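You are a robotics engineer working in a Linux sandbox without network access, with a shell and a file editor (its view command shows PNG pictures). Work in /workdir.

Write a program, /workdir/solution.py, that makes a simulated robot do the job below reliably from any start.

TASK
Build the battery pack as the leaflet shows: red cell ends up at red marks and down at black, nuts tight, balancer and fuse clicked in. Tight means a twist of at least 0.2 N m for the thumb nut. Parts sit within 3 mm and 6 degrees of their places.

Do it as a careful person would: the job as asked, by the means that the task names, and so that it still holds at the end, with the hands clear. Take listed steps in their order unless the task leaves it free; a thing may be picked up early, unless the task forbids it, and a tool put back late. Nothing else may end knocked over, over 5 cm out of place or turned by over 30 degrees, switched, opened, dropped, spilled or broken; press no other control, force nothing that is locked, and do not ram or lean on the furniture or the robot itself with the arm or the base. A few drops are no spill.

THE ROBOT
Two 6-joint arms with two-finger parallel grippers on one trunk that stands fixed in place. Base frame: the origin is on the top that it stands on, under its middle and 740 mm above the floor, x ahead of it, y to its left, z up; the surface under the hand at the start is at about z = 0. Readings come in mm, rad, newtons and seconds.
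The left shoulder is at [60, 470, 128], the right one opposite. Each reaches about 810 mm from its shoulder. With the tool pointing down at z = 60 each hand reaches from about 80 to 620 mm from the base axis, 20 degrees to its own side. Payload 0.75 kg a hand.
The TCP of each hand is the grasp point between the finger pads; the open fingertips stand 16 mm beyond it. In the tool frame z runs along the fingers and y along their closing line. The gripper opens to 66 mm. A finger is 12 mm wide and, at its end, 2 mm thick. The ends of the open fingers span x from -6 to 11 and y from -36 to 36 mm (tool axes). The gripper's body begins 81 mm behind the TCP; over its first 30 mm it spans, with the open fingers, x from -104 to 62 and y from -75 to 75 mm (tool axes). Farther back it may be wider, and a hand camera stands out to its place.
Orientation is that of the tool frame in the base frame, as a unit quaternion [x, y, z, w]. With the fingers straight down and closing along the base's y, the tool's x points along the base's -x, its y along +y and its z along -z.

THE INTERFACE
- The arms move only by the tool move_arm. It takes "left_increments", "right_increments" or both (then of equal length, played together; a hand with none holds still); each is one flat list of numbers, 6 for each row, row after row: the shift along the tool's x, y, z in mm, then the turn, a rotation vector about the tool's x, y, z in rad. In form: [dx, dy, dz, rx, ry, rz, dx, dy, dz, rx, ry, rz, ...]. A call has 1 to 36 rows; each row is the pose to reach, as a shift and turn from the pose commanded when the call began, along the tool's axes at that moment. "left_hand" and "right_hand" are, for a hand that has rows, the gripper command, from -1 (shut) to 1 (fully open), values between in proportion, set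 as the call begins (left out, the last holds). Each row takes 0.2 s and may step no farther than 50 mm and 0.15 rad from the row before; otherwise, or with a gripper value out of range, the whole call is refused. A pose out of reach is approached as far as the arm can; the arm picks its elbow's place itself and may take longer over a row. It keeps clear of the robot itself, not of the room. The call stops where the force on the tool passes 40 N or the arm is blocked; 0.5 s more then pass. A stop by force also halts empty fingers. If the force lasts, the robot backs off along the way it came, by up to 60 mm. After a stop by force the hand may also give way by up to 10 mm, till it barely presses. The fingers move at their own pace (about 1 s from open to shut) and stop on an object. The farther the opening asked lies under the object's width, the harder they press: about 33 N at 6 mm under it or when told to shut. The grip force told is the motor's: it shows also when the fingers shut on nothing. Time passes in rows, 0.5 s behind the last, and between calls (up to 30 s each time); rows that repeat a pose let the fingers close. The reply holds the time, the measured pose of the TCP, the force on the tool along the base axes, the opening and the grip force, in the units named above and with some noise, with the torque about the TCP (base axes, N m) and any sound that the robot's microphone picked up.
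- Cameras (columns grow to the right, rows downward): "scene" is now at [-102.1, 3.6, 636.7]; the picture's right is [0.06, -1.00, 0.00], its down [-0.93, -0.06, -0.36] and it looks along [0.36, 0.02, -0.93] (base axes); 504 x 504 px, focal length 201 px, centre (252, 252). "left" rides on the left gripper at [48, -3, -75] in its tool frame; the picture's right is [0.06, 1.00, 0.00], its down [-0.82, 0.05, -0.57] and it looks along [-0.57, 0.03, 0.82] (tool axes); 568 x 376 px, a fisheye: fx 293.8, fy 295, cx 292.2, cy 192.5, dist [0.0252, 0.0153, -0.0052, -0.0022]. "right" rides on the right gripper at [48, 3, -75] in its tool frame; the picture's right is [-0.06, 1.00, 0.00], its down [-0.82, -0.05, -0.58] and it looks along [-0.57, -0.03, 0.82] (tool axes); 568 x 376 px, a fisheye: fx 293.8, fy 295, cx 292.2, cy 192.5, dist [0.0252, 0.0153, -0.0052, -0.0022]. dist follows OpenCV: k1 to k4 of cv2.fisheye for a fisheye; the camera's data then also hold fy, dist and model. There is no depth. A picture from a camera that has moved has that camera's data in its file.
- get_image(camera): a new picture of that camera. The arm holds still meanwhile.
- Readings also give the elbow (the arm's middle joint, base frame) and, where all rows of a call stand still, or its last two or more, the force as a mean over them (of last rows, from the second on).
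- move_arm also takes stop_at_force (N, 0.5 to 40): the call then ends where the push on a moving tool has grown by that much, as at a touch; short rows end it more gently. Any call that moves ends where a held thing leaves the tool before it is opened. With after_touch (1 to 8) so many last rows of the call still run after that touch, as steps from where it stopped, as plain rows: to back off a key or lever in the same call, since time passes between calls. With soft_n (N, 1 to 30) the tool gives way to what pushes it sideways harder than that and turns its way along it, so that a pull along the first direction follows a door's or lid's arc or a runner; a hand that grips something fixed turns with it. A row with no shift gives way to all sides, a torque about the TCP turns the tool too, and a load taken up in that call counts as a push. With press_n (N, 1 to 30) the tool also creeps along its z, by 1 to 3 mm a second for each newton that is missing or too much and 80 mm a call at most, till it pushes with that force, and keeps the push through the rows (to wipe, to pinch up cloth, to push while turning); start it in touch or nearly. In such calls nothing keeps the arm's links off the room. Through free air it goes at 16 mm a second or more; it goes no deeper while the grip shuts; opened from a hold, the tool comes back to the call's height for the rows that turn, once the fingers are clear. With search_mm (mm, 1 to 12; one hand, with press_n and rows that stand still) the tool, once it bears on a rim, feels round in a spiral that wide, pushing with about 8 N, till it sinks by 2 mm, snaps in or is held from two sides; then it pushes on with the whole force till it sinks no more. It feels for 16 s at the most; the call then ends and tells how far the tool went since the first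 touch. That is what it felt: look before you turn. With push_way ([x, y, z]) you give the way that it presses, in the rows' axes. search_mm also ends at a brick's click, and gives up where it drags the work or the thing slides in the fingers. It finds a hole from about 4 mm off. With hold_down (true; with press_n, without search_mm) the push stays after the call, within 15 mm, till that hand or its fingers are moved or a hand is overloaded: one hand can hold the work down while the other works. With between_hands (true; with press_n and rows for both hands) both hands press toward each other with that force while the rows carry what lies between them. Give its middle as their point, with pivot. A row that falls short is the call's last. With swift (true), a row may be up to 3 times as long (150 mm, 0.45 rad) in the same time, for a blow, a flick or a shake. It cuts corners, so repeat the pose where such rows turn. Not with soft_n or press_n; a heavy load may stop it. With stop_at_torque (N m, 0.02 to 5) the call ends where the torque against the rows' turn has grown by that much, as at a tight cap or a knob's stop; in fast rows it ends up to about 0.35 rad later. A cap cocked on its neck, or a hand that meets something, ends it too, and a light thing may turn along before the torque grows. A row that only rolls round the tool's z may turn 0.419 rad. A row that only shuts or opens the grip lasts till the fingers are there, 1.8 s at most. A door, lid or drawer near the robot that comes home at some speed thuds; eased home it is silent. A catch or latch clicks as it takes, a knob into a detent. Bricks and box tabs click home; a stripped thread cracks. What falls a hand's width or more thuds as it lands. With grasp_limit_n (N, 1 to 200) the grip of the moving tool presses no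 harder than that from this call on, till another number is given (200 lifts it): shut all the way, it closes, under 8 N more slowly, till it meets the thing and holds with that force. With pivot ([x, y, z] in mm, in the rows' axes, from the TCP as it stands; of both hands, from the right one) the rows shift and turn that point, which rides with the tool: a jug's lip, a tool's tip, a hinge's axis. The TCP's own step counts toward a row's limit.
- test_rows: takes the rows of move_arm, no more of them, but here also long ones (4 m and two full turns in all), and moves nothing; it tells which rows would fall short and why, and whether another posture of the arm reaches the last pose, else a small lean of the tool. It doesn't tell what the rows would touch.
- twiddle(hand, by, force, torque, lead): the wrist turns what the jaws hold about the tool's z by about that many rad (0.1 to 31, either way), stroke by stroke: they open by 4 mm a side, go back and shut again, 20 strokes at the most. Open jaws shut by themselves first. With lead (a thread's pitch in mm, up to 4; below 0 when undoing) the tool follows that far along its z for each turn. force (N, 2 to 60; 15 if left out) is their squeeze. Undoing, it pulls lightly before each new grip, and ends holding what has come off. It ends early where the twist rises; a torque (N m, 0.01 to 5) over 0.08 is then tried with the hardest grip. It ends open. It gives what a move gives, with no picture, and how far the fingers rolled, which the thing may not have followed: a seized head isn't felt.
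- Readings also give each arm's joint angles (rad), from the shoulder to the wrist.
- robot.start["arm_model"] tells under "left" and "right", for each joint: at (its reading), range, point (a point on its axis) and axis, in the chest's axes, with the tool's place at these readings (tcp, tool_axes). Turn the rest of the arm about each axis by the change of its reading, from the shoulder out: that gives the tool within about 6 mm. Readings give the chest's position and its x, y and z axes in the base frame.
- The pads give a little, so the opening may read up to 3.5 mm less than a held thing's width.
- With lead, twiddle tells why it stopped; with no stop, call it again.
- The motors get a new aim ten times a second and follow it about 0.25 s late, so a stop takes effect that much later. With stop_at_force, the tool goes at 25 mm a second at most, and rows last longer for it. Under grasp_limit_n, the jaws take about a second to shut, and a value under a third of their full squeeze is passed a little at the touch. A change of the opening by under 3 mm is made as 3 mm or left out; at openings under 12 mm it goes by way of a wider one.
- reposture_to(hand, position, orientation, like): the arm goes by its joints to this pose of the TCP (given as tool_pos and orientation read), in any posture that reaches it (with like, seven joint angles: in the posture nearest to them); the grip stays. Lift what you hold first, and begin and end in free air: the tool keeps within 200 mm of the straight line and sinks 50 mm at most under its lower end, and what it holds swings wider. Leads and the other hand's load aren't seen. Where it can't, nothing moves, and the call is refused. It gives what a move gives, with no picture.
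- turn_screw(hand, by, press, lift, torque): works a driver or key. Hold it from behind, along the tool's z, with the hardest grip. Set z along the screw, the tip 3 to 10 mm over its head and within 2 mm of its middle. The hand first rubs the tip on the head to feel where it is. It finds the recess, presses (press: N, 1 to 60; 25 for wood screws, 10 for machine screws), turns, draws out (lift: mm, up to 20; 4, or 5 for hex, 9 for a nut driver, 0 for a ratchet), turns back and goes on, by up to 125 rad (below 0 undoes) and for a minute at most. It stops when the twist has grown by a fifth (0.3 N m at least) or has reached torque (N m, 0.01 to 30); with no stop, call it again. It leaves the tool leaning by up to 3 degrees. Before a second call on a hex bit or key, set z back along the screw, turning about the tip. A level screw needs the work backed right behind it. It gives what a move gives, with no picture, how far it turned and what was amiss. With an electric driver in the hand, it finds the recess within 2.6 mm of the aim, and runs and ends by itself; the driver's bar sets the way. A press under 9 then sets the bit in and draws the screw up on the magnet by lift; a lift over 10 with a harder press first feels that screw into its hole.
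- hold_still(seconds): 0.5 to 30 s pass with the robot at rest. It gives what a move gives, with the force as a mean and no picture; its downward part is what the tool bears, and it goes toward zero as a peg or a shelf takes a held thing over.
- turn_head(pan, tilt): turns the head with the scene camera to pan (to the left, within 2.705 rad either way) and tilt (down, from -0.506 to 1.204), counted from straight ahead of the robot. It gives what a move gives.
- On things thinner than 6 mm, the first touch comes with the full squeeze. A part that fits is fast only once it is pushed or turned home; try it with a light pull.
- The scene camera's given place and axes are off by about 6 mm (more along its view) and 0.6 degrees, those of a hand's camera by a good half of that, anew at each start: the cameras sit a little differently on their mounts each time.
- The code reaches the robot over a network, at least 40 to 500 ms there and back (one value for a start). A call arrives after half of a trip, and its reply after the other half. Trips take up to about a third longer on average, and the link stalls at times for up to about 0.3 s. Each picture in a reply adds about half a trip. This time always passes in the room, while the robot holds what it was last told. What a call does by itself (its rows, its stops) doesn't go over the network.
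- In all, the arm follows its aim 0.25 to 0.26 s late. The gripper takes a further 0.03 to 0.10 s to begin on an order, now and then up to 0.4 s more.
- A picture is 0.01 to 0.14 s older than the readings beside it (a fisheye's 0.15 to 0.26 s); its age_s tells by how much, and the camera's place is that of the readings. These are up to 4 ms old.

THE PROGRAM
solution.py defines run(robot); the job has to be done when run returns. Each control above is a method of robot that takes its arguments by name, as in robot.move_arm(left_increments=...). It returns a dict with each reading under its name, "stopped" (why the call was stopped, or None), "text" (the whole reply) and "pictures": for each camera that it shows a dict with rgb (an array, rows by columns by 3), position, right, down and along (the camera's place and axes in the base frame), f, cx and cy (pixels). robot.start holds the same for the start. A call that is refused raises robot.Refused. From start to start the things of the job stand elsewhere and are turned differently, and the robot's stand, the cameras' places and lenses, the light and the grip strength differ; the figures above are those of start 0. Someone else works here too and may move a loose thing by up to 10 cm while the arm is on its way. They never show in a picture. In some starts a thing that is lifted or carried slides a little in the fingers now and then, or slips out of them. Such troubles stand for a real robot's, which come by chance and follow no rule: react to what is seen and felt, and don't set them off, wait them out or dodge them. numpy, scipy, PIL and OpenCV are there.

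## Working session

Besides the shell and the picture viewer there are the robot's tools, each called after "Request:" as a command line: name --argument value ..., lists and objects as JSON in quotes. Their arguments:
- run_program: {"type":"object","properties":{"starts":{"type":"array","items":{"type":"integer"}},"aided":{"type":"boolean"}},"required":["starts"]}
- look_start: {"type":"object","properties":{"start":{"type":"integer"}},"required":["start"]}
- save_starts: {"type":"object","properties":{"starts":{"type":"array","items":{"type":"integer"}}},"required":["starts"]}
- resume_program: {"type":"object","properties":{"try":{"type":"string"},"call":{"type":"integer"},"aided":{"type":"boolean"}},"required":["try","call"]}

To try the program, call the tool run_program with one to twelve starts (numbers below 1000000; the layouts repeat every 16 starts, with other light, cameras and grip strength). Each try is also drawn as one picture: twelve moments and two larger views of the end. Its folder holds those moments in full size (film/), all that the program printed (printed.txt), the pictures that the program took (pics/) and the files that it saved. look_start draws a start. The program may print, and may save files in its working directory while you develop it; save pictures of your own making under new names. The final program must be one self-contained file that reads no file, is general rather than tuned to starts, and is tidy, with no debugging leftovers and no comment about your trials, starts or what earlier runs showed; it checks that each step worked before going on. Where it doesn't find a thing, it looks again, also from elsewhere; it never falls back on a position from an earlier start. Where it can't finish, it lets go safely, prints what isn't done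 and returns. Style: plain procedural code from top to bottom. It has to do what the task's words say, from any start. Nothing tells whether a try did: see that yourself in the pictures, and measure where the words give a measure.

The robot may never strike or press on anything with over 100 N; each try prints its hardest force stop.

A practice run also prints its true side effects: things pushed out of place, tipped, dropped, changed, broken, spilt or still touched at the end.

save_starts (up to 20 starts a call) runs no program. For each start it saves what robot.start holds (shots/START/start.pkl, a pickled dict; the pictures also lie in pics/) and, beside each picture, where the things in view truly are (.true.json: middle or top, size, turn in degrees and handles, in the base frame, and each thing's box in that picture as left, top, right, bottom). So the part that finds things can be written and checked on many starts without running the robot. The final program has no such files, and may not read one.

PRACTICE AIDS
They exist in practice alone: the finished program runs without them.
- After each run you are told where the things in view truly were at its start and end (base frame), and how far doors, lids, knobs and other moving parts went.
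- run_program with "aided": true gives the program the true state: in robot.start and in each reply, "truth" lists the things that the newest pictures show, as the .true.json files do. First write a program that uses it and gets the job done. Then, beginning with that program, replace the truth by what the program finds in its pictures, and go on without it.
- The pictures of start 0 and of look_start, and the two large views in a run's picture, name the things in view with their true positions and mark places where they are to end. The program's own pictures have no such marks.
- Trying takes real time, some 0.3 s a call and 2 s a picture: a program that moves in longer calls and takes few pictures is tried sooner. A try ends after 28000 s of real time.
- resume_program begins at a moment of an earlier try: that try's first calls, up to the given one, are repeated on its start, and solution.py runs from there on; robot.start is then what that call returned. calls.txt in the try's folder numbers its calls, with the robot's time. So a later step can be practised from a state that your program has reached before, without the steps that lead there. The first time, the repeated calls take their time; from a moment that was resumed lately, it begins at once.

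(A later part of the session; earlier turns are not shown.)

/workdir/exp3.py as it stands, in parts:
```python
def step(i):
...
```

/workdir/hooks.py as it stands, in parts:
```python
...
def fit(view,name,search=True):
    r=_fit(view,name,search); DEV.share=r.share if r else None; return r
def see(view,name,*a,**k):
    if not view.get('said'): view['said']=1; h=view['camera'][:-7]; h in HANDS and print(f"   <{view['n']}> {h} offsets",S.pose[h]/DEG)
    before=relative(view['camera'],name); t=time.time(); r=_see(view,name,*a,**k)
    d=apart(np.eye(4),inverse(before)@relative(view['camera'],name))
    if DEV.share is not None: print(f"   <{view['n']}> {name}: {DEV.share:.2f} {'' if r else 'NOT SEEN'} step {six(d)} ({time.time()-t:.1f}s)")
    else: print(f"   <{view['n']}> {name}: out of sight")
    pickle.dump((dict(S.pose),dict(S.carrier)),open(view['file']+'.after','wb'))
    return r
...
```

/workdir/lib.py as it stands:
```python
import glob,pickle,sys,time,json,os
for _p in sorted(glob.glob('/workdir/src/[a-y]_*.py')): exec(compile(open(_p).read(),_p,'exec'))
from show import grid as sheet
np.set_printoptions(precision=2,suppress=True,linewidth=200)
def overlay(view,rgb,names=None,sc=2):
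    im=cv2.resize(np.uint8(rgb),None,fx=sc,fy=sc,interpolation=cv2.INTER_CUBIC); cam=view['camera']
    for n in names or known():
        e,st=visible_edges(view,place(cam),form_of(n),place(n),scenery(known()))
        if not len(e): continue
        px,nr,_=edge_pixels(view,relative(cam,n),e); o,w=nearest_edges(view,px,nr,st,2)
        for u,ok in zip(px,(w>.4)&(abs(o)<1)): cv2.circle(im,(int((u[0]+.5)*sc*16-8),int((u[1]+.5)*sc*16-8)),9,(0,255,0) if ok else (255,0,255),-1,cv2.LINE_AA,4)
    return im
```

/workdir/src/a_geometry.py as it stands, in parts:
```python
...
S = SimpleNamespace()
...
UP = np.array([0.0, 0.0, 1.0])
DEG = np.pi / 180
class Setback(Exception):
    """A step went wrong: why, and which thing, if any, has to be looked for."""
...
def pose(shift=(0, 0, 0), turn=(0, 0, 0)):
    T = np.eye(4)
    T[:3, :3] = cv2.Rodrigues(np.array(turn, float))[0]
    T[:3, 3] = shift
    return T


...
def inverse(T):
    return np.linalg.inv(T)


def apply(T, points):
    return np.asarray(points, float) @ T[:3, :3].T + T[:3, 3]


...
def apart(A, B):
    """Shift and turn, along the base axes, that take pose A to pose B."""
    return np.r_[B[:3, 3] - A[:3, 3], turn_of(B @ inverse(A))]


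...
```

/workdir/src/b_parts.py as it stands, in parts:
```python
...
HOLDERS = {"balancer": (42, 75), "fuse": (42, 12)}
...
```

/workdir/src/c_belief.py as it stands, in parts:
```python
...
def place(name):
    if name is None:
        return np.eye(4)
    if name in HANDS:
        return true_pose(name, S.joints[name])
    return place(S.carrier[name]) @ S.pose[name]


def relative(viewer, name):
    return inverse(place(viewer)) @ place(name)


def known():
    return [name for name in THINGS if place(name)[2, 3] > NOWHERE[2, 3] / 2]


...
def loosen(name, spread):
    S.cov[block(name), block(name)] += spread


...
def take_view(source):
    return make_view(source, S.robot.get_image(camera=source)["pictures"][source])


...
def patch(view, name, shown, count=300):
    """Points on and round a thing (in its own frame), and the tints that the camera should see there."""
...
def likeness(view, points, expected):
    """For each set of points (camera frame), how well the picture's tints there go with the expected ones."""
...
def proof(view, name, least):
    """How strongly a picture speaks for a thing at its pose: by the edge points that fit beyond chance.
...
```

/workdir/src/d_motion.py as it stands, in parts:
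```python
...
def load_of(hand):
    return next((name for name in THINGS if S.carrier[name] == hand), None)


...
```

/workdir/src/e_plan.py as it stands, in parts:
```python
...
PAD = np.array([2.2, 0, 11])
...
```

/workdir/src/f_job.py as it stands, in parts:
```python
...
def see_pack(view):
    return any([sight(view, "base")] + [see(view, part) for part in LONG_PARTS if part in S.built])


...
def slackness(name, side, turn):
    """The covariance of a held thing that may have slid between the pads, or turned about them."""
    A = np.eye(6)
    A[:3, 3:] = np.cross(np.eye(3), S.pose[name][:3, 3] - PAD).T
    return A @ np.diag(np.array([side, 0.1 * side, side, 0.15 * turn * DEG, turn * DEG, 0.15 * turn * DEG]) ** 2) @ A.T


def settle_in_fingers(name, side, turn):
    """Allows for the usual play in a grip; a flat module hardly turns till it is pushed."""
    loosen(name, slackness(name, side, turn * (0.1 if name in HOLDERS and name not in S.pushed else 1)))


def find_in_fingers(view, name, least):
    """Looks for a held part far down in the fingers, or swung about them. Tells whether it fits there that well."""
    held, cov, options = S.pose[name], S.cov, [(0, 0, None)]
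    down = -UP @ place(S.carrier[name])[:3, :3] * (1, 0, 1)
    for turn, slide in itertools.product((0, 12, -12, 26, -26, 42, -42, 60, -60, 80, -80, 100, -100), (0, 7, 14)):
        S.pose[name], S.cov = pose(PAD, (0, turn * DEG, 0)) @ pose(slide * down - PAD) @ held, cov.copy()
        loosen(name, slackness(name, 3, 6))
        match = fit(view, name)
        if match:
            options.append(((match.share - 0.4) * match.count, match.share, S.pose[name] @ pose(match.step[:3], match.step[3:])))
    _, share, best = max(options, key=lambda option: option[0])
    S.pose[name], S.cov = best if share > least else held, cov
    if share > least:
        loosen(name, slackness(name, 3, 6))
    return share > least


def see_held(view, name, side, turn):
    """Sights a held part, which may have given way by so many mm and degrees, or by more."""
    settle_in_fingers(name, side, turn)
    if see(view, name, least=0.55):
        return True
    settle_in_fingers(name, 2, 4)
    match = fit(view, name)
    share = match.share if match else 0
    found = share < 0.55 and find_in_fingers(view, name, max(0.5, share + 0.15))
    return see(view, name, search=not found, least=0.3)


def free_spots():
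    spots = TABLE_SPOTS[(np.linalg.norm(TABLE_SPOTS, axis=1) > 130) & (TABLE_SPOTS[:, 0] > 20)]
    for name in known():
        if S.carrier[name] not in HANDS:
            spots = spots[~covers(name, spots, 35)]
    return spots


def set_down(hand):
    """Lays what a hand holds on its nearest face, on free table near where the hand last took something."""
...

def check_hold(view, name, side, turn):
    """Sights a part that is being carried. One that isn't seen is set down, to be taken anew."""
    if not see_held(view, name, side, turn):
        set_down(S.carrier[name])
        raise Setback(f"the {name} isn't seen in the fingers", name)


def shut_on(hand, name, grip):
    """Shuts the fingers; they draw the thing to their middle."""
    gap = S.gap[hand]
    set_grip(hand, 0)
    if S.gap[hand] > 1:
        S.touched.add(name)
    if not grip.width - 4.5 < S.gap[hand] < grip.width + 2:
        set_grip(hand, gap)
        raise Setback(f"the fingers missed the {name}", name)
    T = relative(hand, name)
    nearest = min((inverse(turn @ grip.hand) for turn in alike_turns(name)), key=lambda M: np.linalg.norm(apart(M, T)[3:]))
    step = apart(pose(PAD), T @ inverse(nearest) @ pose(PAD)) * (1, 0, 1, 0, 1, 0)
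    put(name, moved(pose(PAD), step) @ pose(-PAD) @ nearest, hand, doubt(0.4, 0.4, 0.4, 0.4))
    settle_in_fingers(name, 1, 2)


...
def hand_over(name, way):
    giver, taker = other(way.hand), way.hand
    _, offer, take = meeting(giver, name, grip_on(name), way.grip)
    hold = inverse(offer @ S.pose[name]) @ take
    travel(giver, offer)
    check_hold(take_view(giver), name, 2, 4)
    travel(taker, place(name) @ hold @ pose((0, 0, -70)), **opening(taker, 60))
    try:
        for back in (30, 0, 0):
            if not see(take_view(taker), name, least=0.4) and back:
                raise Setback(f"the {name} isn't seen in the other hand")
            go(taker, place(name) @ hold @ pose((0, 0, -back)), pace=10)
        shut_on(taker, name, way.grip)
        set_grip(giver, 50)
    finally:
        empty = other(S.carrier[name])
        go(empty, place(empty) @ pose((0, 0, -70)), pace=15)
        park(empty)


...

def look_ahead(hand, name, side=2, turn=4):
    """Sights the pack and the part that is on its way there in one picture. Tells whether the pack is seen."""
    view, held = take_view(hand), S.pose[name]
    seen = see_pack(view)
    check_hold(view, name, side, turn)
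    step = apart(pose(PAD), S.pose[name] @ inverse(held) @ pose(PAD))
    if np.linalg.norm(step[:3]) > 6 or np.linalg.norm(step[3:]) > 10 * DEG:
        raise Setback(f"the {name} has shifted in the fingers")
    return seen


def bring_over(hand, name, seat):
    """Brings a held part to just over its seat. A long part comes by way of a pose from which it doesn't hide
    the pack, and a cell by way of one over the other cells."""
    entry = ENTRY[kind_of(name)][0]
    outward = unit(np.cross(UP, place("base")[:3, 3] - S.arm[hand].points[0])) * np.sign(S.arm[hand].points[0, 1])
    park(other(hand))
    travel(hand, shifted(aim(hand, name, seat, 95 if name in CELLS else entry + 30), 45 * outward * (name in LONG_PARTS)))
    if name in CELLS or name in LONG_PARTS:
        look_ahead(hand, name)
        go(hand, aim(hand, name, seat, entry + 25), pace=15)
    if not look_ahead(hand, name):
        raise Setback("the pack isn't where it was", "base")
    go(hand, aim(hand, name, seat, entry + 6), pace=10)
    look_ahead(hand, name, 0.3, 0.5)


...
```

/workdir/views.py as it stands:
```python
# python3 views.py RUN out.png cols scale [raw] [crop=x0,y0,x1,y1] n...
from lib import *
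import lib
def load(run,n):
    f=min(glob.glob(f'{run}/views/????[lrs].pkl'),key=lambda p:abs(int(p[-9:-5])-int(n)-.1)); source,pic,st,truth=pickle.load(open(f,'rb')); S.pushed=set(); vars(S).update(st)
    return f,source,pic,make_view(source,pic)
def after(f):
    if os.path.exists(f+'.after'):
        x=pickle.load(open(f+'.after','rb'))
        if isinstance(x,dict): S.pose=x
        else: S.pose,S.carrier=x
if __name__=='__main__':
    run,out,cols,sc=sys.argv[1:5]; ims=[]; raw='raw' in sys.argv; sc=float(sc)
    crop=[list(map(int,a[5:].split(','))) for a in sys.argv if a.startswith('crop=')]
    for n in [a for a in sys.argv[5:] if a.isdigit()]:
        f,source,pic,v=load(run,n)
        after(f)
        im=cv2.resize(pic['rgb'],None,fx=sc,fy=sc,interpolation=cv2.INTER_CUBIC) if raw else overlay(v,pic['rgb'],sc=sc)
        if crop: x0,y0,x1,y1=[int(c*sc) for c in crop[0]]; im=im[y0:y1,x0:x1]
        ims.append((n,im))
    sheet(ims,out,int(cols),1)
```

View /workdir/v/out.png

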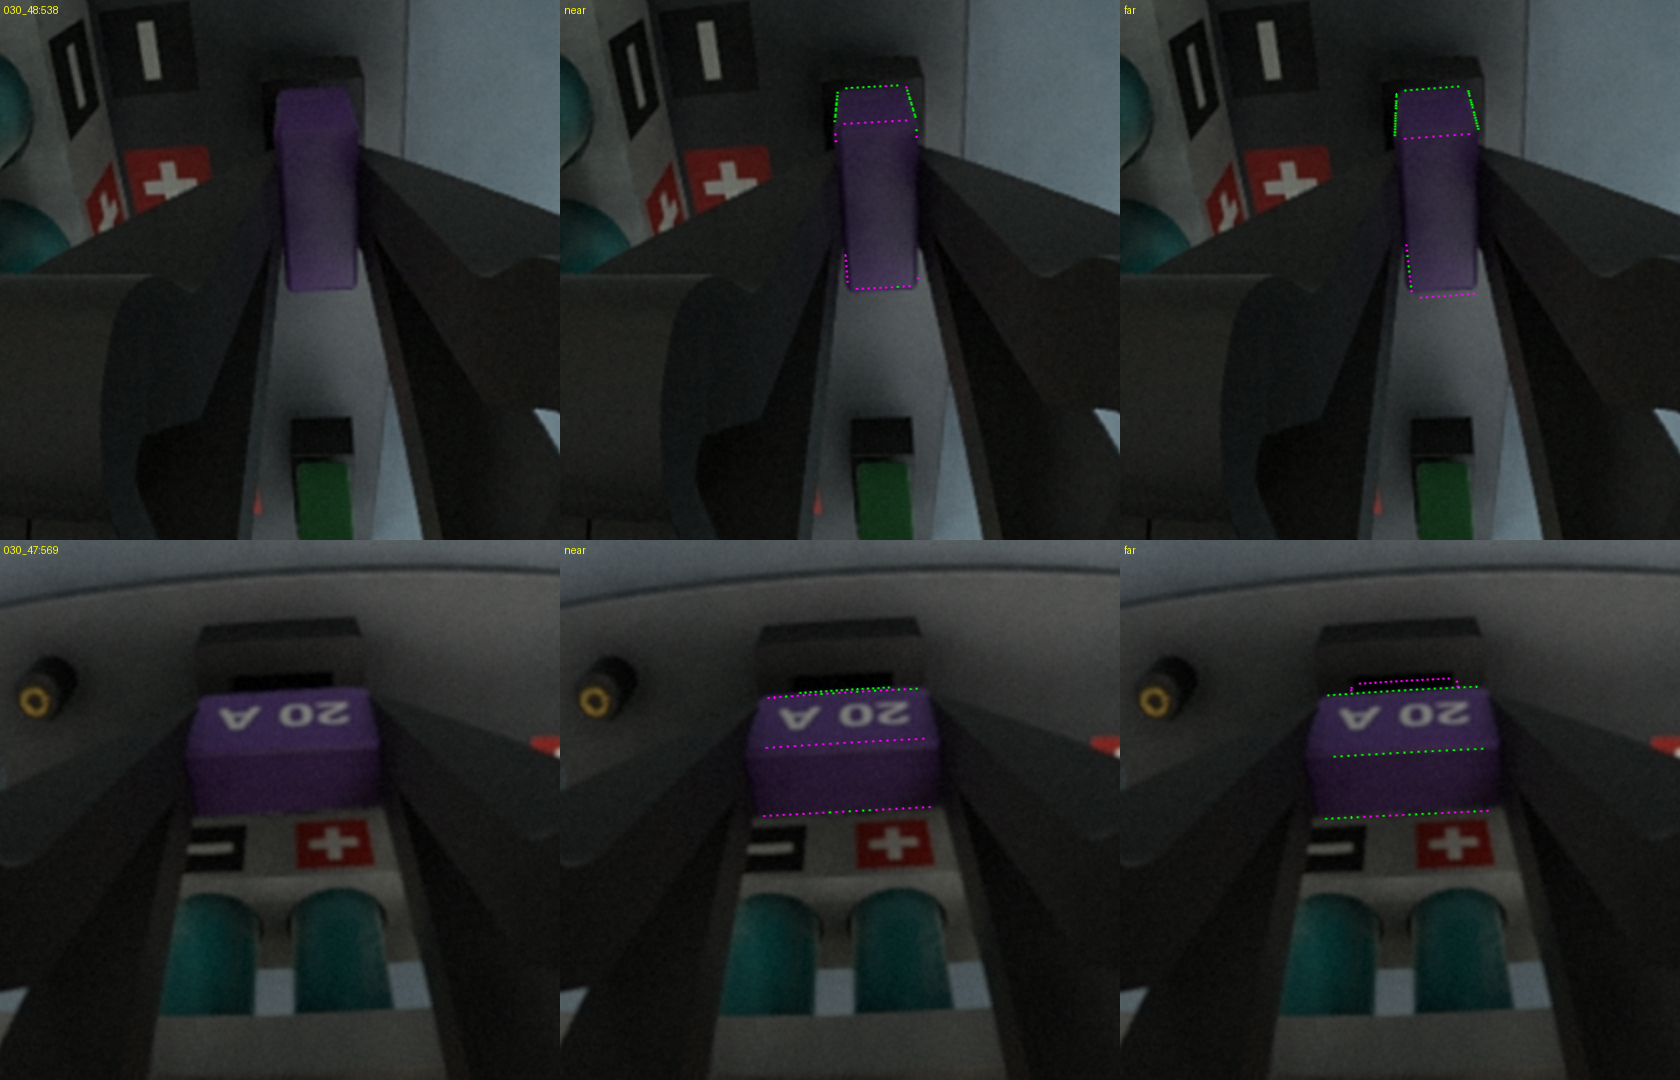

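```bash
cd /workdir; export OMP_NUM_THREADS=1; cat > t40.py <<'EOF'
from views import *
for a in sys.argv[1:]:
    r,n=a.split(':'); f,src,pic,v=load('runs/'+r.replace('_','_start'),n); name=load_of(src); see_pack(v); settle_in_fingers(name,2,4)
    held,cov=S.pose[name],S.cov.copy(); m=fit(v,name); S.pose[name]=held@pose(m.step[:3],m.step[3:])
    def tint():
        p,c=patch(v,name,known(),1000); return round(float(likeness(v,apply(relative(v['camera'],name),p)[None],c)[0]),2)
    print(a,name,'near',round(m.share,2),m.count,tint()); out=[]
    down = -UP @ place(S.carrier[name])[:3, :3] * (1, 0, 1)
    for turn, slide in itertools.product((0, 12, -12, 26, -26, 42, -42, 60, -60, 80, -80, 100, -100), (0, 7, 14)):
        S.pose[name], S.cov = pose(PAD, (0, turn * DEG, 0)) @ pose(slide * down - PAD) @ held, cov.copy()
        loosen(name, slackness(name, 3, 6)); m = fit(v, name)
        if m and m.share>.47:
            S.pose[name]=S.pose[name]@pose(m.step[:3],m.step[3:]); d=apart(pose(PAD),S.pose[name]@inverse(held)@pose(PAD))
            out.append((round(m.share,2),m.count,tint(),int(d[0]),int(d[2]),int(d[4]/DEG)))
    print('    ',' '.join('%.2f/%d/t%.2f(%d,%d,%d°)'%o for o in sorted(out,key=lambda o:-(o[0]-.4)*o[1])[:7]),flush=True)
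EOF
python3 t40.py 030_48:538 030_47:569 028_37:619 028_34:596 030_44:582 030_51:696 > /tmp/a1.txt 2>&1 & python3 t40.py 030_43:160 030_43:164 028_31:78 028_31:84 030_42:100 030_42:102 > /tmp/a2.txt 2>&1; wait; cat /tmp/a1.txt /tmp/a2.txt
```

```text
030_48:538 fuse near 0.4 52 0.45
     0.61/70/t0.44(0,0,4°) 0.70/46/t0.44(-1,1,-46°) 0.65/52/t0.46(-2,3,-53°) 0.57/69/t0.43(0,1,2°) 0.55/77/t0.48(3,-6,-85°) 0.53/81/t0.35(3,-3,-91°) 0.53/79/t0.46(3,-6,-85°)
030_47:569 fuse near 0.36 75 0.4
     0.67/90/t0.38(-2,0,60°) 0.64/98/t0.38(-1,1,5°) 0.56/90/t0.39(-2,2,63°) 0.56/90/t0.36(-2,2,63°) 0.55/94/t0.49(-2,1,-62°) 0.53/100/t0.40(-3,6,7°) 0.54/90/t0.37(-2,2,63°)
028_37:619 fuse near 0.55 58 0.45
     0.60/77/t0.45(5,-7,-83°) 0.59/79/t0.46(5,-7,-83°) 0.59/78/t0.46(5,-7,-83°) 0.55/69/t0.45(0,-3,6°) 0.52/79/t0.44(5,-7,-83°) 0.55/58/t0.49(0,0,0°) 0.53/59/t0.48(0,0,0°)
028_34:596 fuse near 0.43 65 0.36
     
030_44:582 fuse near 0.45 53 0.41
     0.58/79/t0.41(3,-5,-87°) 0.55/75/t0.41(3,-5,-87°) 0.53/79/t0.33(3,-2,-92°) 0.53/62/t0.41(0,1,0°) 0.53/57/t0.42(0,2,-4°) 0.47/76/t0.41(2,-3,-82°) 0.47/68/t0.38(0,0,7°)
030_51:696 fuse near 0.52 62 0.5
     0.63/65/t0.49(0,-2,3°) 0.57/60/t0.53(0,0,-3°) 0.55/60/t0.52(0,0,-3°) 0.55/60/t0.51(0,0,-4°) 0.54/52/t0.55(2,0,-59°) 0.51/63/t0.50(0,0,-1°) 0.51/45/t0.57(1,0,-49°)
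030_43:160 frame near 0.17 602 0.23
     0.62/497/t0.55(1,0,-28°) 0.61/475/t0.53(1,0,-28°) 0.61/475/t0.60(1,0,-28°) 0.61/474/t0.57(1,0,-28°) 0.49/53/t0.10(1,0,60°)
030_43:164 frame near 0.17 629 0.27
     
028_31:78 cell 4 near 0.43 189 0.58
     0.75/198/t0.66(0,15,0°) 0.74/203/t0.63(0,15,0°) 0.65/124/t0.11(8,18,89°) 0.68/87/t0.04(6,16,80°) 0.48/204/t0.57(0,18,10°) 0.50/150/t0.64(0,15,0°) 0.51/114/t0.18(19,12,68°)
028_31:84 cell 4 near 0.29 154 0.66
     0.61/161/t0.67(-1,17,-1°) 0.59/148/t0.71(0,15,1°) 0.73/84/t0.44(11,0,92°) 0.71/86/t0.43(12,0,91°) 0.57/152/t0.72(0,16,0°) 0.55/152/t0.74(3,14,16°) 0.54/158/t0.70(0,16,0°)
030_42:100 cell 3 near 0.07 195 0.11
     0.65/101/t0.73(12,8,73°) 0.63/100/t0.73(12,8,71°) 0.58/120/t0.72(12,3,54°) 0.61/102/t0.75(12,8,72°) 0.61/101/t0.72(12,8,75°) 0.61/93/t0.72(13,5,61°) 0.54/125/t0.67(12,0,49°)
030_42:102 cell 3 near 0.11 171 0.26
     0.67/88/t0.76(13,-3,102°) 0.67/88/t0.74(13,-3,102°) 0.61/82/t0.75(12,-3,100°) 0.58/84/t0.69(19,-5,100°) 0.55/92/t0.67(10,0,110°) 0.47/125/t0.62(13,-1,46°)
```

```bash
cd /workdir; export OMP_NUM_THREADS=1; python3 - <<'EOF'
p='src/f_job.py'; s=open(p).read()
old=s[s.index('def find_in_fingers'):s.index('def free_spots')]
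new='''def find_in_fingers(view, name, least):
    """Looks for a held part far down in the fingers, or swung about them. Tells whether it fits there that well."""
    held, cov = S.pose[name], S.cov
    down, options = -UP @ place(S.carrier[name])[:3, :3] * (1, 0, 1), [(0, held)]
    for turn, slide in itertools.product((0, 12, -12, 26, -26, 42, -42, 60, -60, 80, -80, 100, -100), (0, 7, 14)):
        S.pose[name], S.cov = pose(PAD, (0, turn * DEG, 0)) @ pose(slide * down - PAD) @ held, cov.copy()
        loosen(name, slackness(name, 3, 6))
        match = fit(view, name)
        if match and match.share > least:
            S.pose[name] = S.pose[name] @ pose(match.step[:3], match.step[3:])
            options.append((proof(view, name, least), S.pose[name]))
    (best, S.pose[name]), S.cov = max(options, key=lambda option: option[0]), cov
    if best:
        loosen(name, slackness(name, 3, 6))
    return best > 0


def see_held(view, name, side, turn):
    """Sights a held part, which may have given way by so many mm and degrees, or by more.
    A module shows few edges, which fit many poses, so it is searched for only if it is missing."""
    settle_in_fingers(name, side, turn)
    if see(view, name, least=0.55):
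        return True
    settle_in_fingers(name, 2, 4)
    match = fit(view, name)
    share = match.share if match else 0
    found = share < (0.3 if name in HOLDERS else 0.55) and find_in_fingers(view, name, max(0.5, share + 0.15))
    return see(view, name, search=not found, least=0.25)


'''
s=s.replace(old,new)
open(p,'w').write(s)
EOF
python3 t38.py real > /tmp/a1.txt 2>&1 & python3 t3.py 0 1 2 3 4 5 6 7 8 9 10 11 12 13 14 15 > /tmp/a2.txt 2>&1; wait; cat /tmp/a1.txt /tmp/a2.txt
```

```text
030_43/0160l frame  True [  1.7  -0.   -0.4  -0.5 -29.    1.2] 0.61 30s
030_43/0162l frame  True [  1.7  -0.   -0.4  -0.7 -29.    1.1] 0.55 33s
030_43/0164l frame  True [  1.5   0.2  -0.5   0.5 -21.6   6.5] 0.7 34s
028_31/0078l cell 4  True [ 0.8 -0.1 15.6  0.1  0.9  0. ] 0.75 26s
028_31/0080l cell 4  True [ 0.6 -0.  15.3 -0.  -0.4 -0. ] 0.72 24s
028_31/0084l cell 4  True [ 3.   0.3 13.2 -1.2  5.7  0.1] 0.71 22s
030_42/0100l cell 3  True [12.7 -0.2  8.1 -0.9 71.6  0.5] 0.65 22s
030_42/0102l cell 3  True [ 13.9  -0.3  -3.8   0.5 102.   -0.8] 0.68 19s
028_34/0596r fuse  True [-0.1  0.1 -0.2 -0.1  0.9  0.1] 0.39 1s
030_47/0569r fuse  True [ 0.3  0.  -0.7 -0.  -1.6  0. ] 0.41 1s
030_43/0144r cell 6  True [ 0.6  0.5 -0.5 -1.6  1.  -0. ] 0.66 1s
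030_40/0093l cell 4  True [ 4.6 -2.  -6.7 -2.1 -2.9  0.8] 0.81 19s
0 True cel:l21/0 cel:l21/0 cel:l21/0 cel:l21/0 cel:l21/0 cel:l21/0>r21/0 fra:l32/0 lin:r16/2 lin:r16/0 lin:r16/0 bar:r32/1 nut:relay(229,6,109)l26/0 nut:r26/0 bal:r14/1 fus:r12/0 14.5
1 True cel:l21/0 cel:l21/0 cel:l21/0 cel:l21/0 cel:l21/0 cel:l21/0>r21/0 fra:l32/0 lin:l16/2 lin:r16/1 lin:r16/0 bar:r32/1 nut:relay(222,38,109)l26/0 nut:r26/0 bal:l14/2 fus:r29/0 16.1
2 True cel:l21/0 cel:l21/0 cel:l21/0 cel:l21/0 cel:l21/0 cel:l21/0>r21/0 fra:l32/0 lin:r16/2 lin:r16/1 lin:r16/0 bar:r32/1 nut:relay(229,-4,109)l26/0 nut:r26/0 bal:r14/2 fus:r12/0 13.2
3 True cel:l21/0 cel:l21/0 cel:l21/0 cel:l21/0 cel:l21/1 cel:l21/0>r21/0 fra:l32/0 lin:l16/3 lin:r16/1 lin:r16/0 bar:r32/1 nut:relay(187,45,109)l26/0 nut:r26/0 bal:r14/4 fus:r12/0 17.9
4 True cel:l21/0 cel:l21/0 cel:l21/0 cel:l21/0 cel:l21/1 cel:l21/0>r21/0 fra:l32/0 lin:r16/1 lin:r16/0 lin:r16/2 bar:r32/0 nut:relay(193,-7,109)l26/0 nut:r26/0 bal:r14/1 fus:r12/0 16.3
5 True cel:l21/0 cel:l21/0 cel:l21/0 cel:l21/0 cel:l21/1 cel:l21/0>r21/0 fra:l32/0 lin:r16/1 lin:r16/0 lin:r16/0 bar:r32/0 nut:relay(227,-1,109)l26/0 nut:r26/0 bal:r14/0 fus:r12/0 15.9
6 True cel:l21/0 cel:l21/0 cel:l21/0 cel:l21/0 cel:l21/0 cel:l21/0>r21/0 fra:l32/0 lin:l16/2 lin:r16/1 lin:r16/0 bar:r32/1 nut:relay(222,34,109)l26/0 nut:r26/0 bal:r14/2 fus:r12/0 12.9
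7 True cel:l21/0 cel:l21/0 cel:l21/0 cel:l21/0 cel:l21/0 cel:l21/0>r21/0 fra:l32/0 lin:r16/2 lin:r16/1 lin:r16/0 bar:r32/1 nut:relay(245,-6,109)l26/0 nut:r26/0 bal:r14/1 fus:r12/0 12.2
8 True cel:l21/0 cel:l21/0 cel:l21/1 cel:l21/0 cel:l21/0 cel:l21/0>r21/0 fra:l32/0 lin:r16/0 lin:r16/0 lin:r16/1 bar:r32/0 nut:relay(243,6,109)l26/0 nut:r26/0 bal:r44/0 fus:r12/0 9.7
9 True cel:l21/0 cel:l21/0 cel:l21/0 cel:l21/0 cel:l21/0 cel:l21/0>r21/0 fra:l32/0 lin:r16/1 lin:r16/0 lin:r16/0 bar:r32/0 nut:relay(237,-9,109)l26/0 nut:r26/0 bal:r44/1 fus:r29/0 10.8
10 True cel:l21/0 cel:l21/0 cel:l21/0 cel:l21/0 cel:l21/0 cel:l21/0>r21/0 fra:l32/0 lin:r16/2 lin:r16/1 lin:r16/0 bar:r32/1 nut:relay(236,-9,109)l26/0 nut:r26/0 bal:r14/1 fus:r12/0 12.8
11 True cel:l21/0 cel:l21/0 cel:l21/0 cel:l21/0 cel:l21/0 cel:l21/0>r21/0 fra:l32/0 lin:r16/0 lin:r16/0 lin:r24/2 bar:r32/0 nut:relay(200,-1,109)l26/0 nut:r26/0 bal:r44/0 fus:r12/0 10.7
12 True cel:l21/0 cel:l21/0 cel:l21/1 cel:l21/0 cel:l21/1 cel:l21/0>r21/0 fra:l32/0 lin:r16/0 lin:r16/0 lin:r24/3 bar:r32/0 nut:relay(210,9,109)l26/0 nut:r26/0 bal:r44/0 fus:r12/0 10.7
13 True cel:l21/0 cel:l21/0 cel:l21/0 cel:l21/0 cel:l21/0 cel:l21/0>r21/0 fra:l32/0 lin:r16/2 lin:r16/1 lin:r16/0 bar:r32/1 nut:relay(226,4,109)l26/0 nut:r26/0 bal:r14/2 fus:r12/0 12.6
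14 True cel:l21/0 cel:l21/0 cel:l21/1 cel:l21/0 cel:l21/1 cel:l21/0>r21/0 fra:l32/0 lin:r16/0 lin:r16/0 lin:r24/3 bar:r32/0 nut:relay(222,-5,109)l26/0 nut:r26/0 bal:r44/0 fus:r12/0 11.4
15 True cel:l21/0 cel:l21/0 cel:l21/0 cel:l21/0 cel:l21/0 cel:l21/0>r21/0 fra:l32/0 lin:r16/1 lin:r16/0 lin:r16/0 bar:r32/0 nut:relay(210,-0,109)l26/0 nut:r26/0 bal:r44/0 fus:r29/0 10.5
```

```bash
cd /workdir; export OMP_NUM_THREADS=1; python3 - <<'EOF'
p='src/f_job.py'; s=open(p).read()
old=s[s.index('def check_hold'):s.index('def shut_on')]
new='''def check_hold(view, name, side=2, turn=4):
    """Sights a part that is being carried. One that isn't seen is set down, to be taken anew."""
    held = S.pose[name]
    if not see_held(view, name, side, turn):
        set_down(S.carrier[name])
        raise Setback(f"the {name} isn't seen in the fingers", name)
    step = apart(pose(PAD), S.pose[name] @ inverse(held) @ pose(PAD))
    if np.linalg.norm(step[:3]) > 6 or np.linalg.norm(step[3:]) > 10 * DEG:
        raise Setback(f"the {name} has shifted in the fingers")


'''
s=s.replace(old,new)
old=s[s.index('def look_ahead'):s.index('def bring_over')]
new='''def look_ahead(hand, name, *play):
    """Sights the pack and the part that is on its way there in one picture. Tells whether the pack is seen."""
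    view = take_view(hand)
    seen = see_pack(view)
    check_hold(view, name, *play)
    return seen


'''
s=s.replace(old,new).replace("check_hold(take_view(giver), name, 2, 4)","check_hold(take_view(giver), name)").replace("*play)","*give)")
open(p,'w').write(s)
EOF
for r in 45 51; do grep -an -E '^(--- 1[1-3]|Setback)' runs/030_start$r/printed.txt; done; cat t25.py
```

```text
494:--- 11 nut
621:--- 12 nut
702:--- 13 tight nuts
895:Setback: the fingers are off the nut 2
935:Setback: the fingers are off the nut 2
518:--- 11 nut
614:Setback: the fingers are off the nut 2
625:Setback: the nut 2 isn't on its stud
752:--- 12 nut
834:--- 13 tight nuts
952:Setback: the fingers are off the nut 1
995:Setback: the fingers are off the nut 1
import pickle,sys,re,numpy as np
d=f'runs/{sys.argv[1]}'; a,b=int(sys.argv[2]),int(sys.argv[3])
for n,f,k,o in pickle.load(open(d+'/calls.pkl','rb')):
    if a<=n<=b:
        h='left' if 'left_increments' in k else 'right'; p=np.array(o[h+'_tool_pos']); tr=o.get('truth') or []
        nuts=sorted([t for t in tr if t['name']=='thumb nut'],key=lambda t:np.linalg.norm(np.array(t['centre'])[:2]-p[:2]))
        base=[t for t in tr if t['name']=='pack base']
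        what='shut' if k.get(h+'_hand')==-1 else 'open' if h+'_hand' in k else f"T{k['stop_at_torque']:.2f}" if 'stop_at_torque' in k else 'go'
        print(n,what,p,'j6',o[h+'_joint angles'][6],'F',o[h+'_contact_force'],'tq',o[h+'_wrist_torque'][2],'gap',o[h+'_finger_gap'],'nut',nuts and (nuts[0]['centre'],nuts[0]['yaw']),'B',base and (base[0]['centre'][:2],base[0]['yaw']),'STOP' if o['stopped'] else '')
```

```bash
cd /workdir; sed -n 800,1010p runs/030_start45/printed.txt | grep -aE 'TURN|Setback|HEIGHT|TRUE' | cut -c1-150 | awk '/TRUE/{last=$0; next} {print}' | head -70; sed -n 885,896p runs/030_start45/printed.txt | cut -c1-220
```

```text
HEIGHT 108.75 109.4
TURN nut 2 lim 0.20 stop False twist 0.11 count 109.35
TURN nut 2 lim 0.20 stop False twist 0.15 count 109.29
TURN nut 2 lim 0.20 stop False twist 0.21 count 109.24
TURN nut 2 lim 0.20 stop False twist 0.22 count 109.18
TURN nut 2 lim 0.20 stop False twist 0.21 count 109.13
TURN nut 2 lim 0.20 stop False twist 0.28 count 109.08
TURN nut 2 lim 0.20 stop False twist 0.30 count 109.02
TURN nut 2 lim 0.20 stop False twist 0.24 count 109.00
TURN nut 2 lim 0.20 stop False twist 0.34 count 109.00
TURN nut 2 lim 0.20 stop False twist 0.17 count 109.00
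TURN nut 2 lim 0.20 stop False twist 0.41 count 109.00
TURN nut 2 lim 0.34 stop False twist 0.07 count 109.00
TURN nut 2 lim 0.34 stop False twist 0.12 count 109.00
Setback: the fingers are off the nut 2
HEIGHT 107.75 109.4
TURN nut 2 lim 0.20 stop False twist 0.37 count 109.35
TURN nut 2 lim 0.20 stop False twist 0.14 count 109.29
TURN nut 2 lim 0.20 stop False twist 0.34 count 109.24
TURN nut 2 lim 0.20 stop False twist 0.08 count 109.18
Setback: the fingers are off the nut 2
HEIGHT 108.25 109.4
TURN nut 2 lim 0.20 stop False twist 0.22 count 109.35
TURN nut 2 lim 0.20 stop True twist -0.32 count 109.31
TURN nut 2 lim 0.20 stop False twist 0.11 count 109.26
TURN nut 2 lim 0.20 stop False twist 0.29 count 109.20
TURN nut 2 lim 0.20 stop False twist 0.22 count 109.15
TURN nut 2 lim 0.20 stop False twist 0.19 count 109.10
TURN nut 2 lim 0.20 stop True twist -0.34 count 109.09
TURN nut 2 lim 0.34 stop False twist 0.20 count 109.04
TURN nut 2 lim 0.34 stop False twist 0.12 count 109.00
TURN nut 2 lim 0.34 stop False twist 0.12 count 109.00
   [522] move r r2 {'right_hand': 0.2727272727272727} t=1084.7 p=[213.5, -35.5, 131.8] F=[2.4, 3.9, -1.5] gap=42.2  
   [523] move r r10  t=1087.7 p=[213.3, -35.0, 131.8] F=[1.3, 4.1, -1.1] gap=42.2  
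   [524] move r r2  t=1088.9 p=[217.3, -33.7, 132.5] F=[-4.5, -10.3, -1.4] gap=42.2  
   [525] move r r1  t=1089.9 p=[217.9, -33.0, 132.3] F=[-3.1, -8.4, -2.4] gap=42.2  
   [526] move r r2 {'right_hand': -1.0} t=1091.6 p=[218.5, -33.3, 132.4] F=[-2.6, -7.0, 0.0] gap=24.4  
  TRUE base [205, 64, 58] [0, 116] -91 0; nut [229, 171, 116] [109, 123] -108 0; nut [225, -44, 116] [108, 123] -111 0
   [527] move r r6 {'stop_at_torque': 0.34} t=1094.2 p=[229.3, -30.0, 134.3] F=[4.2, 4.9, 3.4] gap=6.6  
   [528] move r r2 {'right_hand': 0.2727272727272727} t=1096.1 p=[221.6, -31.8, 133.5] F=[0.5, 0.8, 0.5] gap=42.2  
   [529] move r r5  t=1098.0 p=[221.3, -32.7, 178.8] F=[0.1, 0.4, -4.4] gap=42.2  
Setback: the fingers are off the nut 2
   [530] move r r29 {'right_hand': 0.2727272727272727} t=1104.8 p=[214.9, -36.2, 176.5] F=[1.9, 3.5, -1.5] gap=42.2  
```

```bash
cd /workdir; sed -n 596,640p runs/030_start51/printed.txt | grep -av offsets | cut -c1-190
```

```text
   [335] move l r2  t=721.1 p=[203.3, 208.8, 143.9] F=[-0.5, -0.2, -5.7] gap=24.3  
   [336] move l r4  t=723.1 p=[204.3, 207.8, 137.4] F=[-2.5, 4.3, -1.4] gap=24.3  
   [337] move l r2  t=724.4 p=[204.6, 207.7, 135.9] F=[1.4, -2.5, 10.8] gap=24.3  
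   <338> base: 1.00  step [ 0.   0.3 -0.3  0.1  0.   0. ] (0.2s)
   <338> frame: 0.71  step [ 0. -0. -0.  0.  0. -0.] (0.1s)
   <338> bar: 0.90  step [ 0.1  0.1  0.1 -0.  -0.   0. ] (0.1s)
   <338> nut 2: 0.81  step [ 0.1  0.1  0.2 -0.1 -0.1 -0. ] (0.7s)
   [339] move l r15  t=730.0 p=[203.9, 205.6, 135.6] F=[-2.8, -0.7, 17.0] gap=24.3  
   [340] move l r6 {'stop_at_torque': 0.45} t=732.1 p=[203.6, 205.1, 135.4] F=[-3.1, 0.0, 13.8] gap=24.3  
TURN nut 2 lim 0.45 stop False twist 0.14 count 114.76
   [341] move l r2 {'left_hand': 0.2727272727272727} t=733.5 p=[203.3, 208.1, 128.5] F=[-0.5, -2.1, 2.9] gap=42.2  
   [342] move l r14  t=737.4 p=[202.8, 209.5, 126.7] F=[0.4, -1.3, 2.1] gap=42.2  
   [343] move l r3  t=738.9 p=[203.4, 210.2, 137.3] F=[-1.5, -1.0, -5.7] gap=42.2  
   [344] move l r1  t=740.0 p=[203.9, 209.5, 138.0] F=[0.3, -3.6, -1.7] gap=42.2  
   [345] move l r2 {'left_hand': -1.0} t=741.7 p=[208.1, 209.6, 142.2] F=[0.9, -0.5, -0.6] gap=12.2  
   [346] move l r2 {'left_hand': 0.2727272727272727} t=743.4 p=[207.2, 209.2, 142.4] F=[0.1, -0.4, 0.0] gap=41.9  
   [347] move l r5  t=745.3 p=[208.2, 207.1, 187.2] F=[-0.9, -0.3, -4.8] gap=41.9  heard: thud
Setback: the fingers are off the nut 2
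   [348] move l r32 {'left_hand': 0.2727272727272727} t=752.9 p=[204.8, 212.7, 176.9] F=[1.4, -1.9, 1.8] gap=41.9  
   <349> base: 0.98  step [-0.4 -0.   0.  -0.   0.  -0. ] (0.4s)
   <349> frame: 0.81  step [-0.  0.  0.  0. -0.  0.] (0.1s)
   <349> bar: 0.95  step [ 0.2  0.  -0.1 -0.   0.1  0.2] (0.1s)
   [350] move l r4  t=755.8 p=[203.8, 209.3, 153.3] F=[1.0, -0.8, 4.0] gap=41.9  
   <351> base: 0.98  step [ 0.   0.3 -0.   0.  -0.1 -0.2] (0.4s)
   <351> frame: 0.86  step [ 0.1  0.   0.   0.  -0.1 -0. ] (0.2s)
   <351> bar: 0.84  step [ 0.1  0.  -0.  -0.   0.   0.1] (0.1s)
Setback: the nut 2 isn't on its stud
   [352] move l r21 {'left_hand': 1.0} t=762.6 p=[219.5, 205.1, 255.2] F=[-5.6, 5.5, -4.8] gap=65.9  
   <353> base: 0.97  step [14.2  8.1 -5.1  2.2 -0.4  4.4] (1.2s)
   <353> cell tray: 0.99  step [-0.8 -0.1 -0.4 -0.   0.   0.1] (0.1s)
   <353> nut 2: 0.22 NOT SEEN step [ 0. -0.  0. -0. -0. -0.] (0.6s)
   [354] move l r21 {'left_hand': 1.0} t=770.3 p=[121.4, 202.2, 230.7] F=[2.1, -7.9, 2.9] gap=65.9  
   <355> base: 0.82  step [ 0.3  0.4 -0.9  0.1 -0.1 -0.1] (1.2s)
   <355> cell tray: 0.96  step [-1.2  0.4  0.6  0.1  0.   0.2] (0.1s)
   <355> nut 2: 0.94  step [-1.3 -0.9 -0.1  0.  -0.  -3.2] (0.1s)
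   <355> FIND nut 2 29.4 [268.5 237.1  -0. ] (1.6s)
   <355> FIND nut 2 0 [268.5 237.1  -0. ] (1.9s)
   <355> FIND nut 2 0 [268.5 237.1  -0. ] (3.3s)
   <355> FIND nut 2 0 [268.5 237.1  -0. ] (0.0s)
   <355> FIND nut 2 0 [268.5 237.1  -0. ] (0.0s)
```

```bash
cd /workdir; python3 t25.py 030_start45 470 600 | sed -E 's/\.0([], )])/\1/g; s/ +/ /g' | grep -vE ' (go|open) ' | cut -c1-160; python3 t25.py 030_start51 332 347 | sed -E 's/\.0([], )])/\1/g; s/ +/ /g'| cut -c1-160
```

```text
478 shut [217.1 -34.3 131.9] j6 0.014 F [2.6, 6.7, 1] tq 0.11 gap 24.8 nut ([225, -44, 116], 36) B ([205, 64], -91) 
479 T0.20 [217.4 -34.5 131.9] j6 0.361 F [4.5, 6.2, 0.1] tq 0.24 gap 24.8 nut ([225, -44, 116], 16) B ([205, 64], -91) 
480 T0.20 [217.2 -35.2 131.7] j6 0.71 F [5.5, 9.8, 1.8] tq 0.28 gap 24.8 nut ([225, -44, 116], 2) B ([205, 64], -91) 
481 T0.20 [217.2 -35.3 131.7] j6 1.056 F [5.5, 10.4, -0.8] tq 0.34 gap 24.1 nut ([225, -44, 116], -8) B ([205, 64], -91) 
485 shut [216.6 -35.7 132.5] j6 -2.763 F [2.7, 5.4, 0.2] tq 0.01 gap 24.8 nut ([225, -44, 116], -8) B ([205, 64], -91) 
486 T0.20 [216.4 -35.6 132.6] j6 -2.426 F [2.1, 4.6, 0.1] tq 0.35 gap 24.1 nut ([225, -44, 116], -18) B ([205, 64], -91) 
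489 shut [216.1 -35.8 133.5] j6 -2.372 F [0.9, 2.4, 1.1] tq -0.03 gap 24.4 nut ([225, -44, 116], -18) B ([205, 64], -91) 
490 T0.20 [216. -35.6 133.4] j6 -2.037 F [1.2, -0.4, 0.6] tq 0.34 gap 24.4 nut ([225, -44, 116], -37) B ([205, 64], -91) 
493 shut [216.1 -35.3 133.5] j6 -1.983 F [2.8, 7.7, 1.4] tq 0.14 gap 24.4 nut ([225, -44, 116], -37) B ([205, 64], -91) 
494 T0.20 [216.1 -35.2 133.5] j6 -1.646 F [2.9, 3.7, -0.8] tq 0.41 gap 24.4 nut ([225, -44, 116], -56) B ([205, 64], -91) 
497 shut [215.3 -35. 133.9] j6 -1.597 F [4, 9, 1.6] tq 0.14 gap 24.8 nut ([225, -44, 116], -57) B ([205, 64], -91) 
498 T0.20 [215.5 -34.7 133.9] j6 -1.255 F [3.2, 4.8, 1.3] tq 0.43 gap 24.8 nut ([225, -44, 116], -76) B ([205, 64], -91) 
502 shut [216.7 -35.3 132.3] j6 -1.22 F [-1.1, -2.4, 2.6] tq 0.11 gap 24.8 nut ([225, -44, 116], -76) B ([205, 64], -91) 
503 T0.20 [216.7 -35.3 132.2] j6 -0.876 F [-2.8, -9.7, 0.2] tq 0.37 gap 24.1 nut ([225, -44, 116], -76) B ([205, 64], -91) 
506 shut [216.3 -34.1 132.8] j6 -0.826 F [-3.1, -6.2, -0.3] tq 0.13 gap 24.4 nut ([225, -44, 116], -76) B ([205, 64], -91) 
507 T0.20 [216.6 -33.9 132.6] j6 -0.489 F [-2, -5.8, 0.8] tq 0.46 gap 24.4 nut ([225, -44, 116], -95) B ([205, 64], -91) 
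510 shut [216.6 -32.7 132.7] j6 -0.438 F [-1.2, -0.8, 2.2] tq 0.15 gap 24.4 nut ([225, -44, 116], -95) B ([205, 64], -91) 
511 T0.20 [217.2 -34. 132.7] j6 -0.093 F [-1.6, -4.4, -0.8] tq 0.29 gap 24.8 nut ([225, -44, 116], -101) B ([205, 64], -91) 
512 T0.20 [217.7 -34.2 132.7] j6 0.244 F [0.8, 0.9, 1.5] tq 0.53 gap 24.4 nut ([225, -44, 116], -108) B ([205, 64], -91) 
515 shut [217.8 -34.2 132.4] j6 0.305 F [-1.6, -6.2, -0.3] tq 0.18 gap 24.8 nut ([225, -44, 116], -108) B ([205, 64], -91) 
516 T0.34 [219.6 -33.7 132.6] j6 0.646 F [0.2, -0.2, 0] tq 0.2 gap 24.4 nut ([225, -44, 116], -108) B ([205, 64], -91) 
520 shut [215.8 -35.9 131.8] j6 0.7 F [3.9, 5.9, -0.5] tq 0.27 gap 24.1 nut ([225, -44, 116], -108) B ([205, 64], -91) 
521 T0.34 [213.3 -35.9 131.6] j6 1.047 F [3.6, 6.3, 0] tq 0.25 gap 24.4 nut ([225, -44, 116], -111) B ([205, 64], -91) 
526 shut [218.5 -33.3 132.4] j6 -2.768 F [-2.6, -7, 0] tq 0.14 gap 24.4 nut ([225, -44, 116], -111) B ([205, 64], -91) 
527 T0.34 [229.3 -30. 134.3] j6 -2.417 F [4.2, 4.9, 3.4] tq 0.05 gap 6.6 nut ([223, -45, 115], -111) B ([205, 63], -92) 
537 shut [215.7 -35.3 130.7] j6 0.023 F [-2.2, -5.8, 1] tq 0.11 gap 24.8 nut ([223, -46, 116], -112) B ([205, 62], -92) 
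538 T0.20 [216.3 -36.2 130.6] j6 0.356 F [1.3, 2.7, 6.4] tq 0.5 gap 24.4 nut ([223, -46, 115], -114) B ([205, 62], -92) 
541 shut [216. -36.4 130. ] j6 0.408 F [-0.6, -0.4, 2.7] tq 0.05 gap 24.8 nut ([223, -46, 115], -114) B ([205, 62], -92) 
542 T0.20 [217.3 -36.3 129.9] j6 0.754 F [1.5, 4.8, 4.5] tq 0.27 gap 24.4 nut ([223, -46, 115], -114) B ([205, 62], -92) 
543 T0.20 [217. -37. 129.8] j6 1.101 F [1.3, 2, 1.6] tq 0.47 gap 24.8 nut ([223, -46, 115], -123) B ([205, 62], -92) 
548 shut [216.2 -36.1 130.9] j6 -2.742 F [3.8, 8.8, -0.3] tq 0.07 gap 24.1 nut ([223, -46, 115], -123) B ([205, 62], -92) 
549 T0.20 [218.1 -35.8 131.1] j6 -2.391 F [4.6, 6, -0.8] tq 0.21 gap 24.4 nut ([223, -46, 115], -124) B ([205, 62], -92) 
550 T0.20 [223.1 -36.5 131.2] j6 -2.04 F [4.5, 5, 0] tq 0.04 gap 21.8 nut ([223, -46, 115], -124) B ([205, 62], -92) 
560 shut [215.2 -36.4 128.7] j6 0.017 F [-0.7, -1, 1.1] tq 0.14 gap 24.4 nut ([223, -46, 115], -124) B ([205, 62], -92) 
561 T0.20 [215.6 -36.5 128.6] j6 0.354 F [-1.6, -1.9, 1.4] tq 0.35 gap 24.8 nut ([223, -46, 115], -128) B ([205, 62], -92) 
565 shut [216.7 -35.8 131.3] j6 0.394 F [-1.1, -1.8, -2.6] tq 0.04 gap 24.8 nut ([223, -46, 115], -128) B ([205, 62], -92) 
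566 T0.20 [217. -36. 131.4] j6 0.613 F [-2, -4.6, 0] tq -0.19 gap 24.4 nut ([223, -46, 115], -129) B ([205, 62], -92) STOP
569 shut [217.4 -35.9 131.6] j6 0.635 F [-0.6, -4.1, 0] tq 0.07 gap 24.4 nut ([223, -46, 115], -129) B ([205, 62], -92) 
570 T0.20 [219. -36.6 131.5] j6 0.981 F [3.5, 6.6, 3.2] tq 0.24 gap 24.4 nut ([223, -46, 115], -129) B ([205, 62], -92) 
571 T0.20 [219. -37.8 131.2] j6 1.325 F [-1.6, -9.1, 0] tq 0.42 gap 24.8 nut ([223, -46, 115], -130) B ([205, 62], -92) 
575 shut [216.7 -35.9 131.7] j6 -2.768 F [-0.2, -0.6, -1] tq 0.13 gap 24.8 nut ([223, -46, 115], -130) B ([205, 62], -92) 
576 T0.20 [217.7 -35.6 131.6] j6 -2.431 F [3, 5.2, 2.9] tq 0.35 gap 24.4 nut ([223, -46, 115], -130) B ([205, 62], -92) 
579 shut [217.5 -36. 131.5] j6 -2.382 F [1.1, 3, 2.5] tq 0.16 gap 24.4 nut ([223, -46, 115], -131) B ([205, 62], -92) 
580 T0.20 [221.8 -36.6 131.7] j6 -2.037 F [4.6, 8.1, 3] tq 0.32 gap 23.1 nut ([223, -46, 115], -131) B ([205, 62], -92) 
584 shut [211.5 -37.1 131.4] j6 -1.99 F [0.4, 0.3, 0.4] tq 0.03 gap 24.4 nut ([223, -46, 115], -131) B ([205, 62], -92) 
585 T0.20 [210.9 -37.1 131.3] j6 -1.957 F [-3.1, -4.5, 0.7] tq -0.21 gap 24.4 nut ([223, -46, 115], -131) B ([205, 62], -92) STOP
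591 shut [216.3 -37. 128.8] j6 -1.941 F [1.8, 3.3, -0.4] tq 0.11 gap 24.4 nut ([223, -46, 115], -131) B ([205, 62], -92) 
592 T0.34 [220.1 -39. 128.8] j6 -1.602 F [3.8, 2, 0.3] tq 0.33 gap 23.8 nut ([223, -46, 115], -132) B ([205, 62], -92) 
596 shut [215.9 -37.8 130.1] j6 -1.559 F [0.8, 0.3, 0] tq 0.04 gap 24.4 nut ([223, -46, 115], -132) B ([205, 62], -92) 
597 T0.34 [217.5 -39.5 130.1] j6 -1.22 F [3.1, 2.1, 0.2] tq 0.25 gap 24.4 nut ([223, -46, 115], -132) B ([205, 62], -92) 
600 shut [215.2 -37.3 130.7] j6 -1.169 F [1.4, 2.3, -0.1] tq 0.04 gap 24.8 nut ([223, -46, 115], -132) B ([205, 62], -92) 
332 go [203.2 210.9 142.2] j6 0.023 F [1.9, 0.2, 4.1] tq -0.06 gap 24.3 nut ([203, 213, 130], -20) B ([170, 106], -95) 
333 go [203.3 210.1 141.8] j6 0.026 F [-2.3, 7, -3.3] tq -0.08 gap 24.3 nut ([203, 212, 129], -20) B ([170, 106], -95) 
334 go [202.3 208.7 141.7] j6 0.021 F [-3.1, 4.2, -1.3] tq 0.1 gap 24.3 nut ([202, 211, 129], -20) B ([170, 106], -95) 
335 go [203.3 208.8 143.9] j6 0.021 F [-0.5, -0.2, -5.7] tq 0.09 gap 24.3 nut ([203, 211, 132], -20) B ([170, 106], -95) 
336 go [204.3 207.8 137.4] j6 0.021 F [-2.5, 4.3, -1.4] tq -0.04 gap 24.3 nut ([204, 210, 125], -20) B ([170, 106], -95) 
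337 go [204.6 207.7 135.9] j6 0.023 F [1.4, -2.5, 10.8] tq -0.07 gap 24.3 nut ([204, 210, 124], -20) B ([170, 106], -95) 
339 go [203.9 205.6 135.6] j6 -1.288 F [-2.8, -0.7, 17] tq 0.15 gap 24.3 nut ([204, 207, 123], -95) B ([170, 106], -95) 
340 T0.45 [203.6 205.1 135.4] j6 -2.794 F [-3.1, 0, 13.8] tq 0.14 gap 24.3 nut ([204, 206, 123], 179) B ([170, 106], -95) 
341 open [203.3 208.1 128.5] j6 -2.803 F [-0.5, -2.1, 2.9] tq 0.1 gap 42.2 nut ([208, 206, 119], 165) B ([170, 106], -95) 
342 go [202.8 209.5 126.7] j6 2.787 F [0.4, -1.3, 2.1] tq -0.06 gap 42.2 nut ([208, 209, 119], 179) B ([170, 106], -95) 
343 go [203.4 210.2 137.3] j6 2.782 F [-1.5, -1, -5.7] tq 0.09 gap 42.2 nut ([208, 209, 119], 179) B ([170, 106], -95) 
344 go [203.9 209.5 138. ] j6 2.74 F [0.3, -3.6, -1.7] tq 0.11 gap 42.2 nut ([208, 209, 119], 179) B ([170, 106], -95) 
345 shut [208.1 209.6 142.2] j6 2.738 F [0.9, -0.5, -0.6] tq 0.16 gap 12.2 nut ([209, 212, 122], 161) B ([170, 106], -95) 
346 open [207.2 209.2 142.4] j6 2.735 F [0.1, -0.4, 0] tq 0.14 gap 41.9 nut ([218, 212, 122], 46) B ([170, 106], -95) 
347 go [208.2 207.1 187.2] j6 2.73 F [-0.9, -0.3, -4.8] tq 0.09 gap 41.9 nut ([272, 239, 7], -127) B ([170, 106], -95) 
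```

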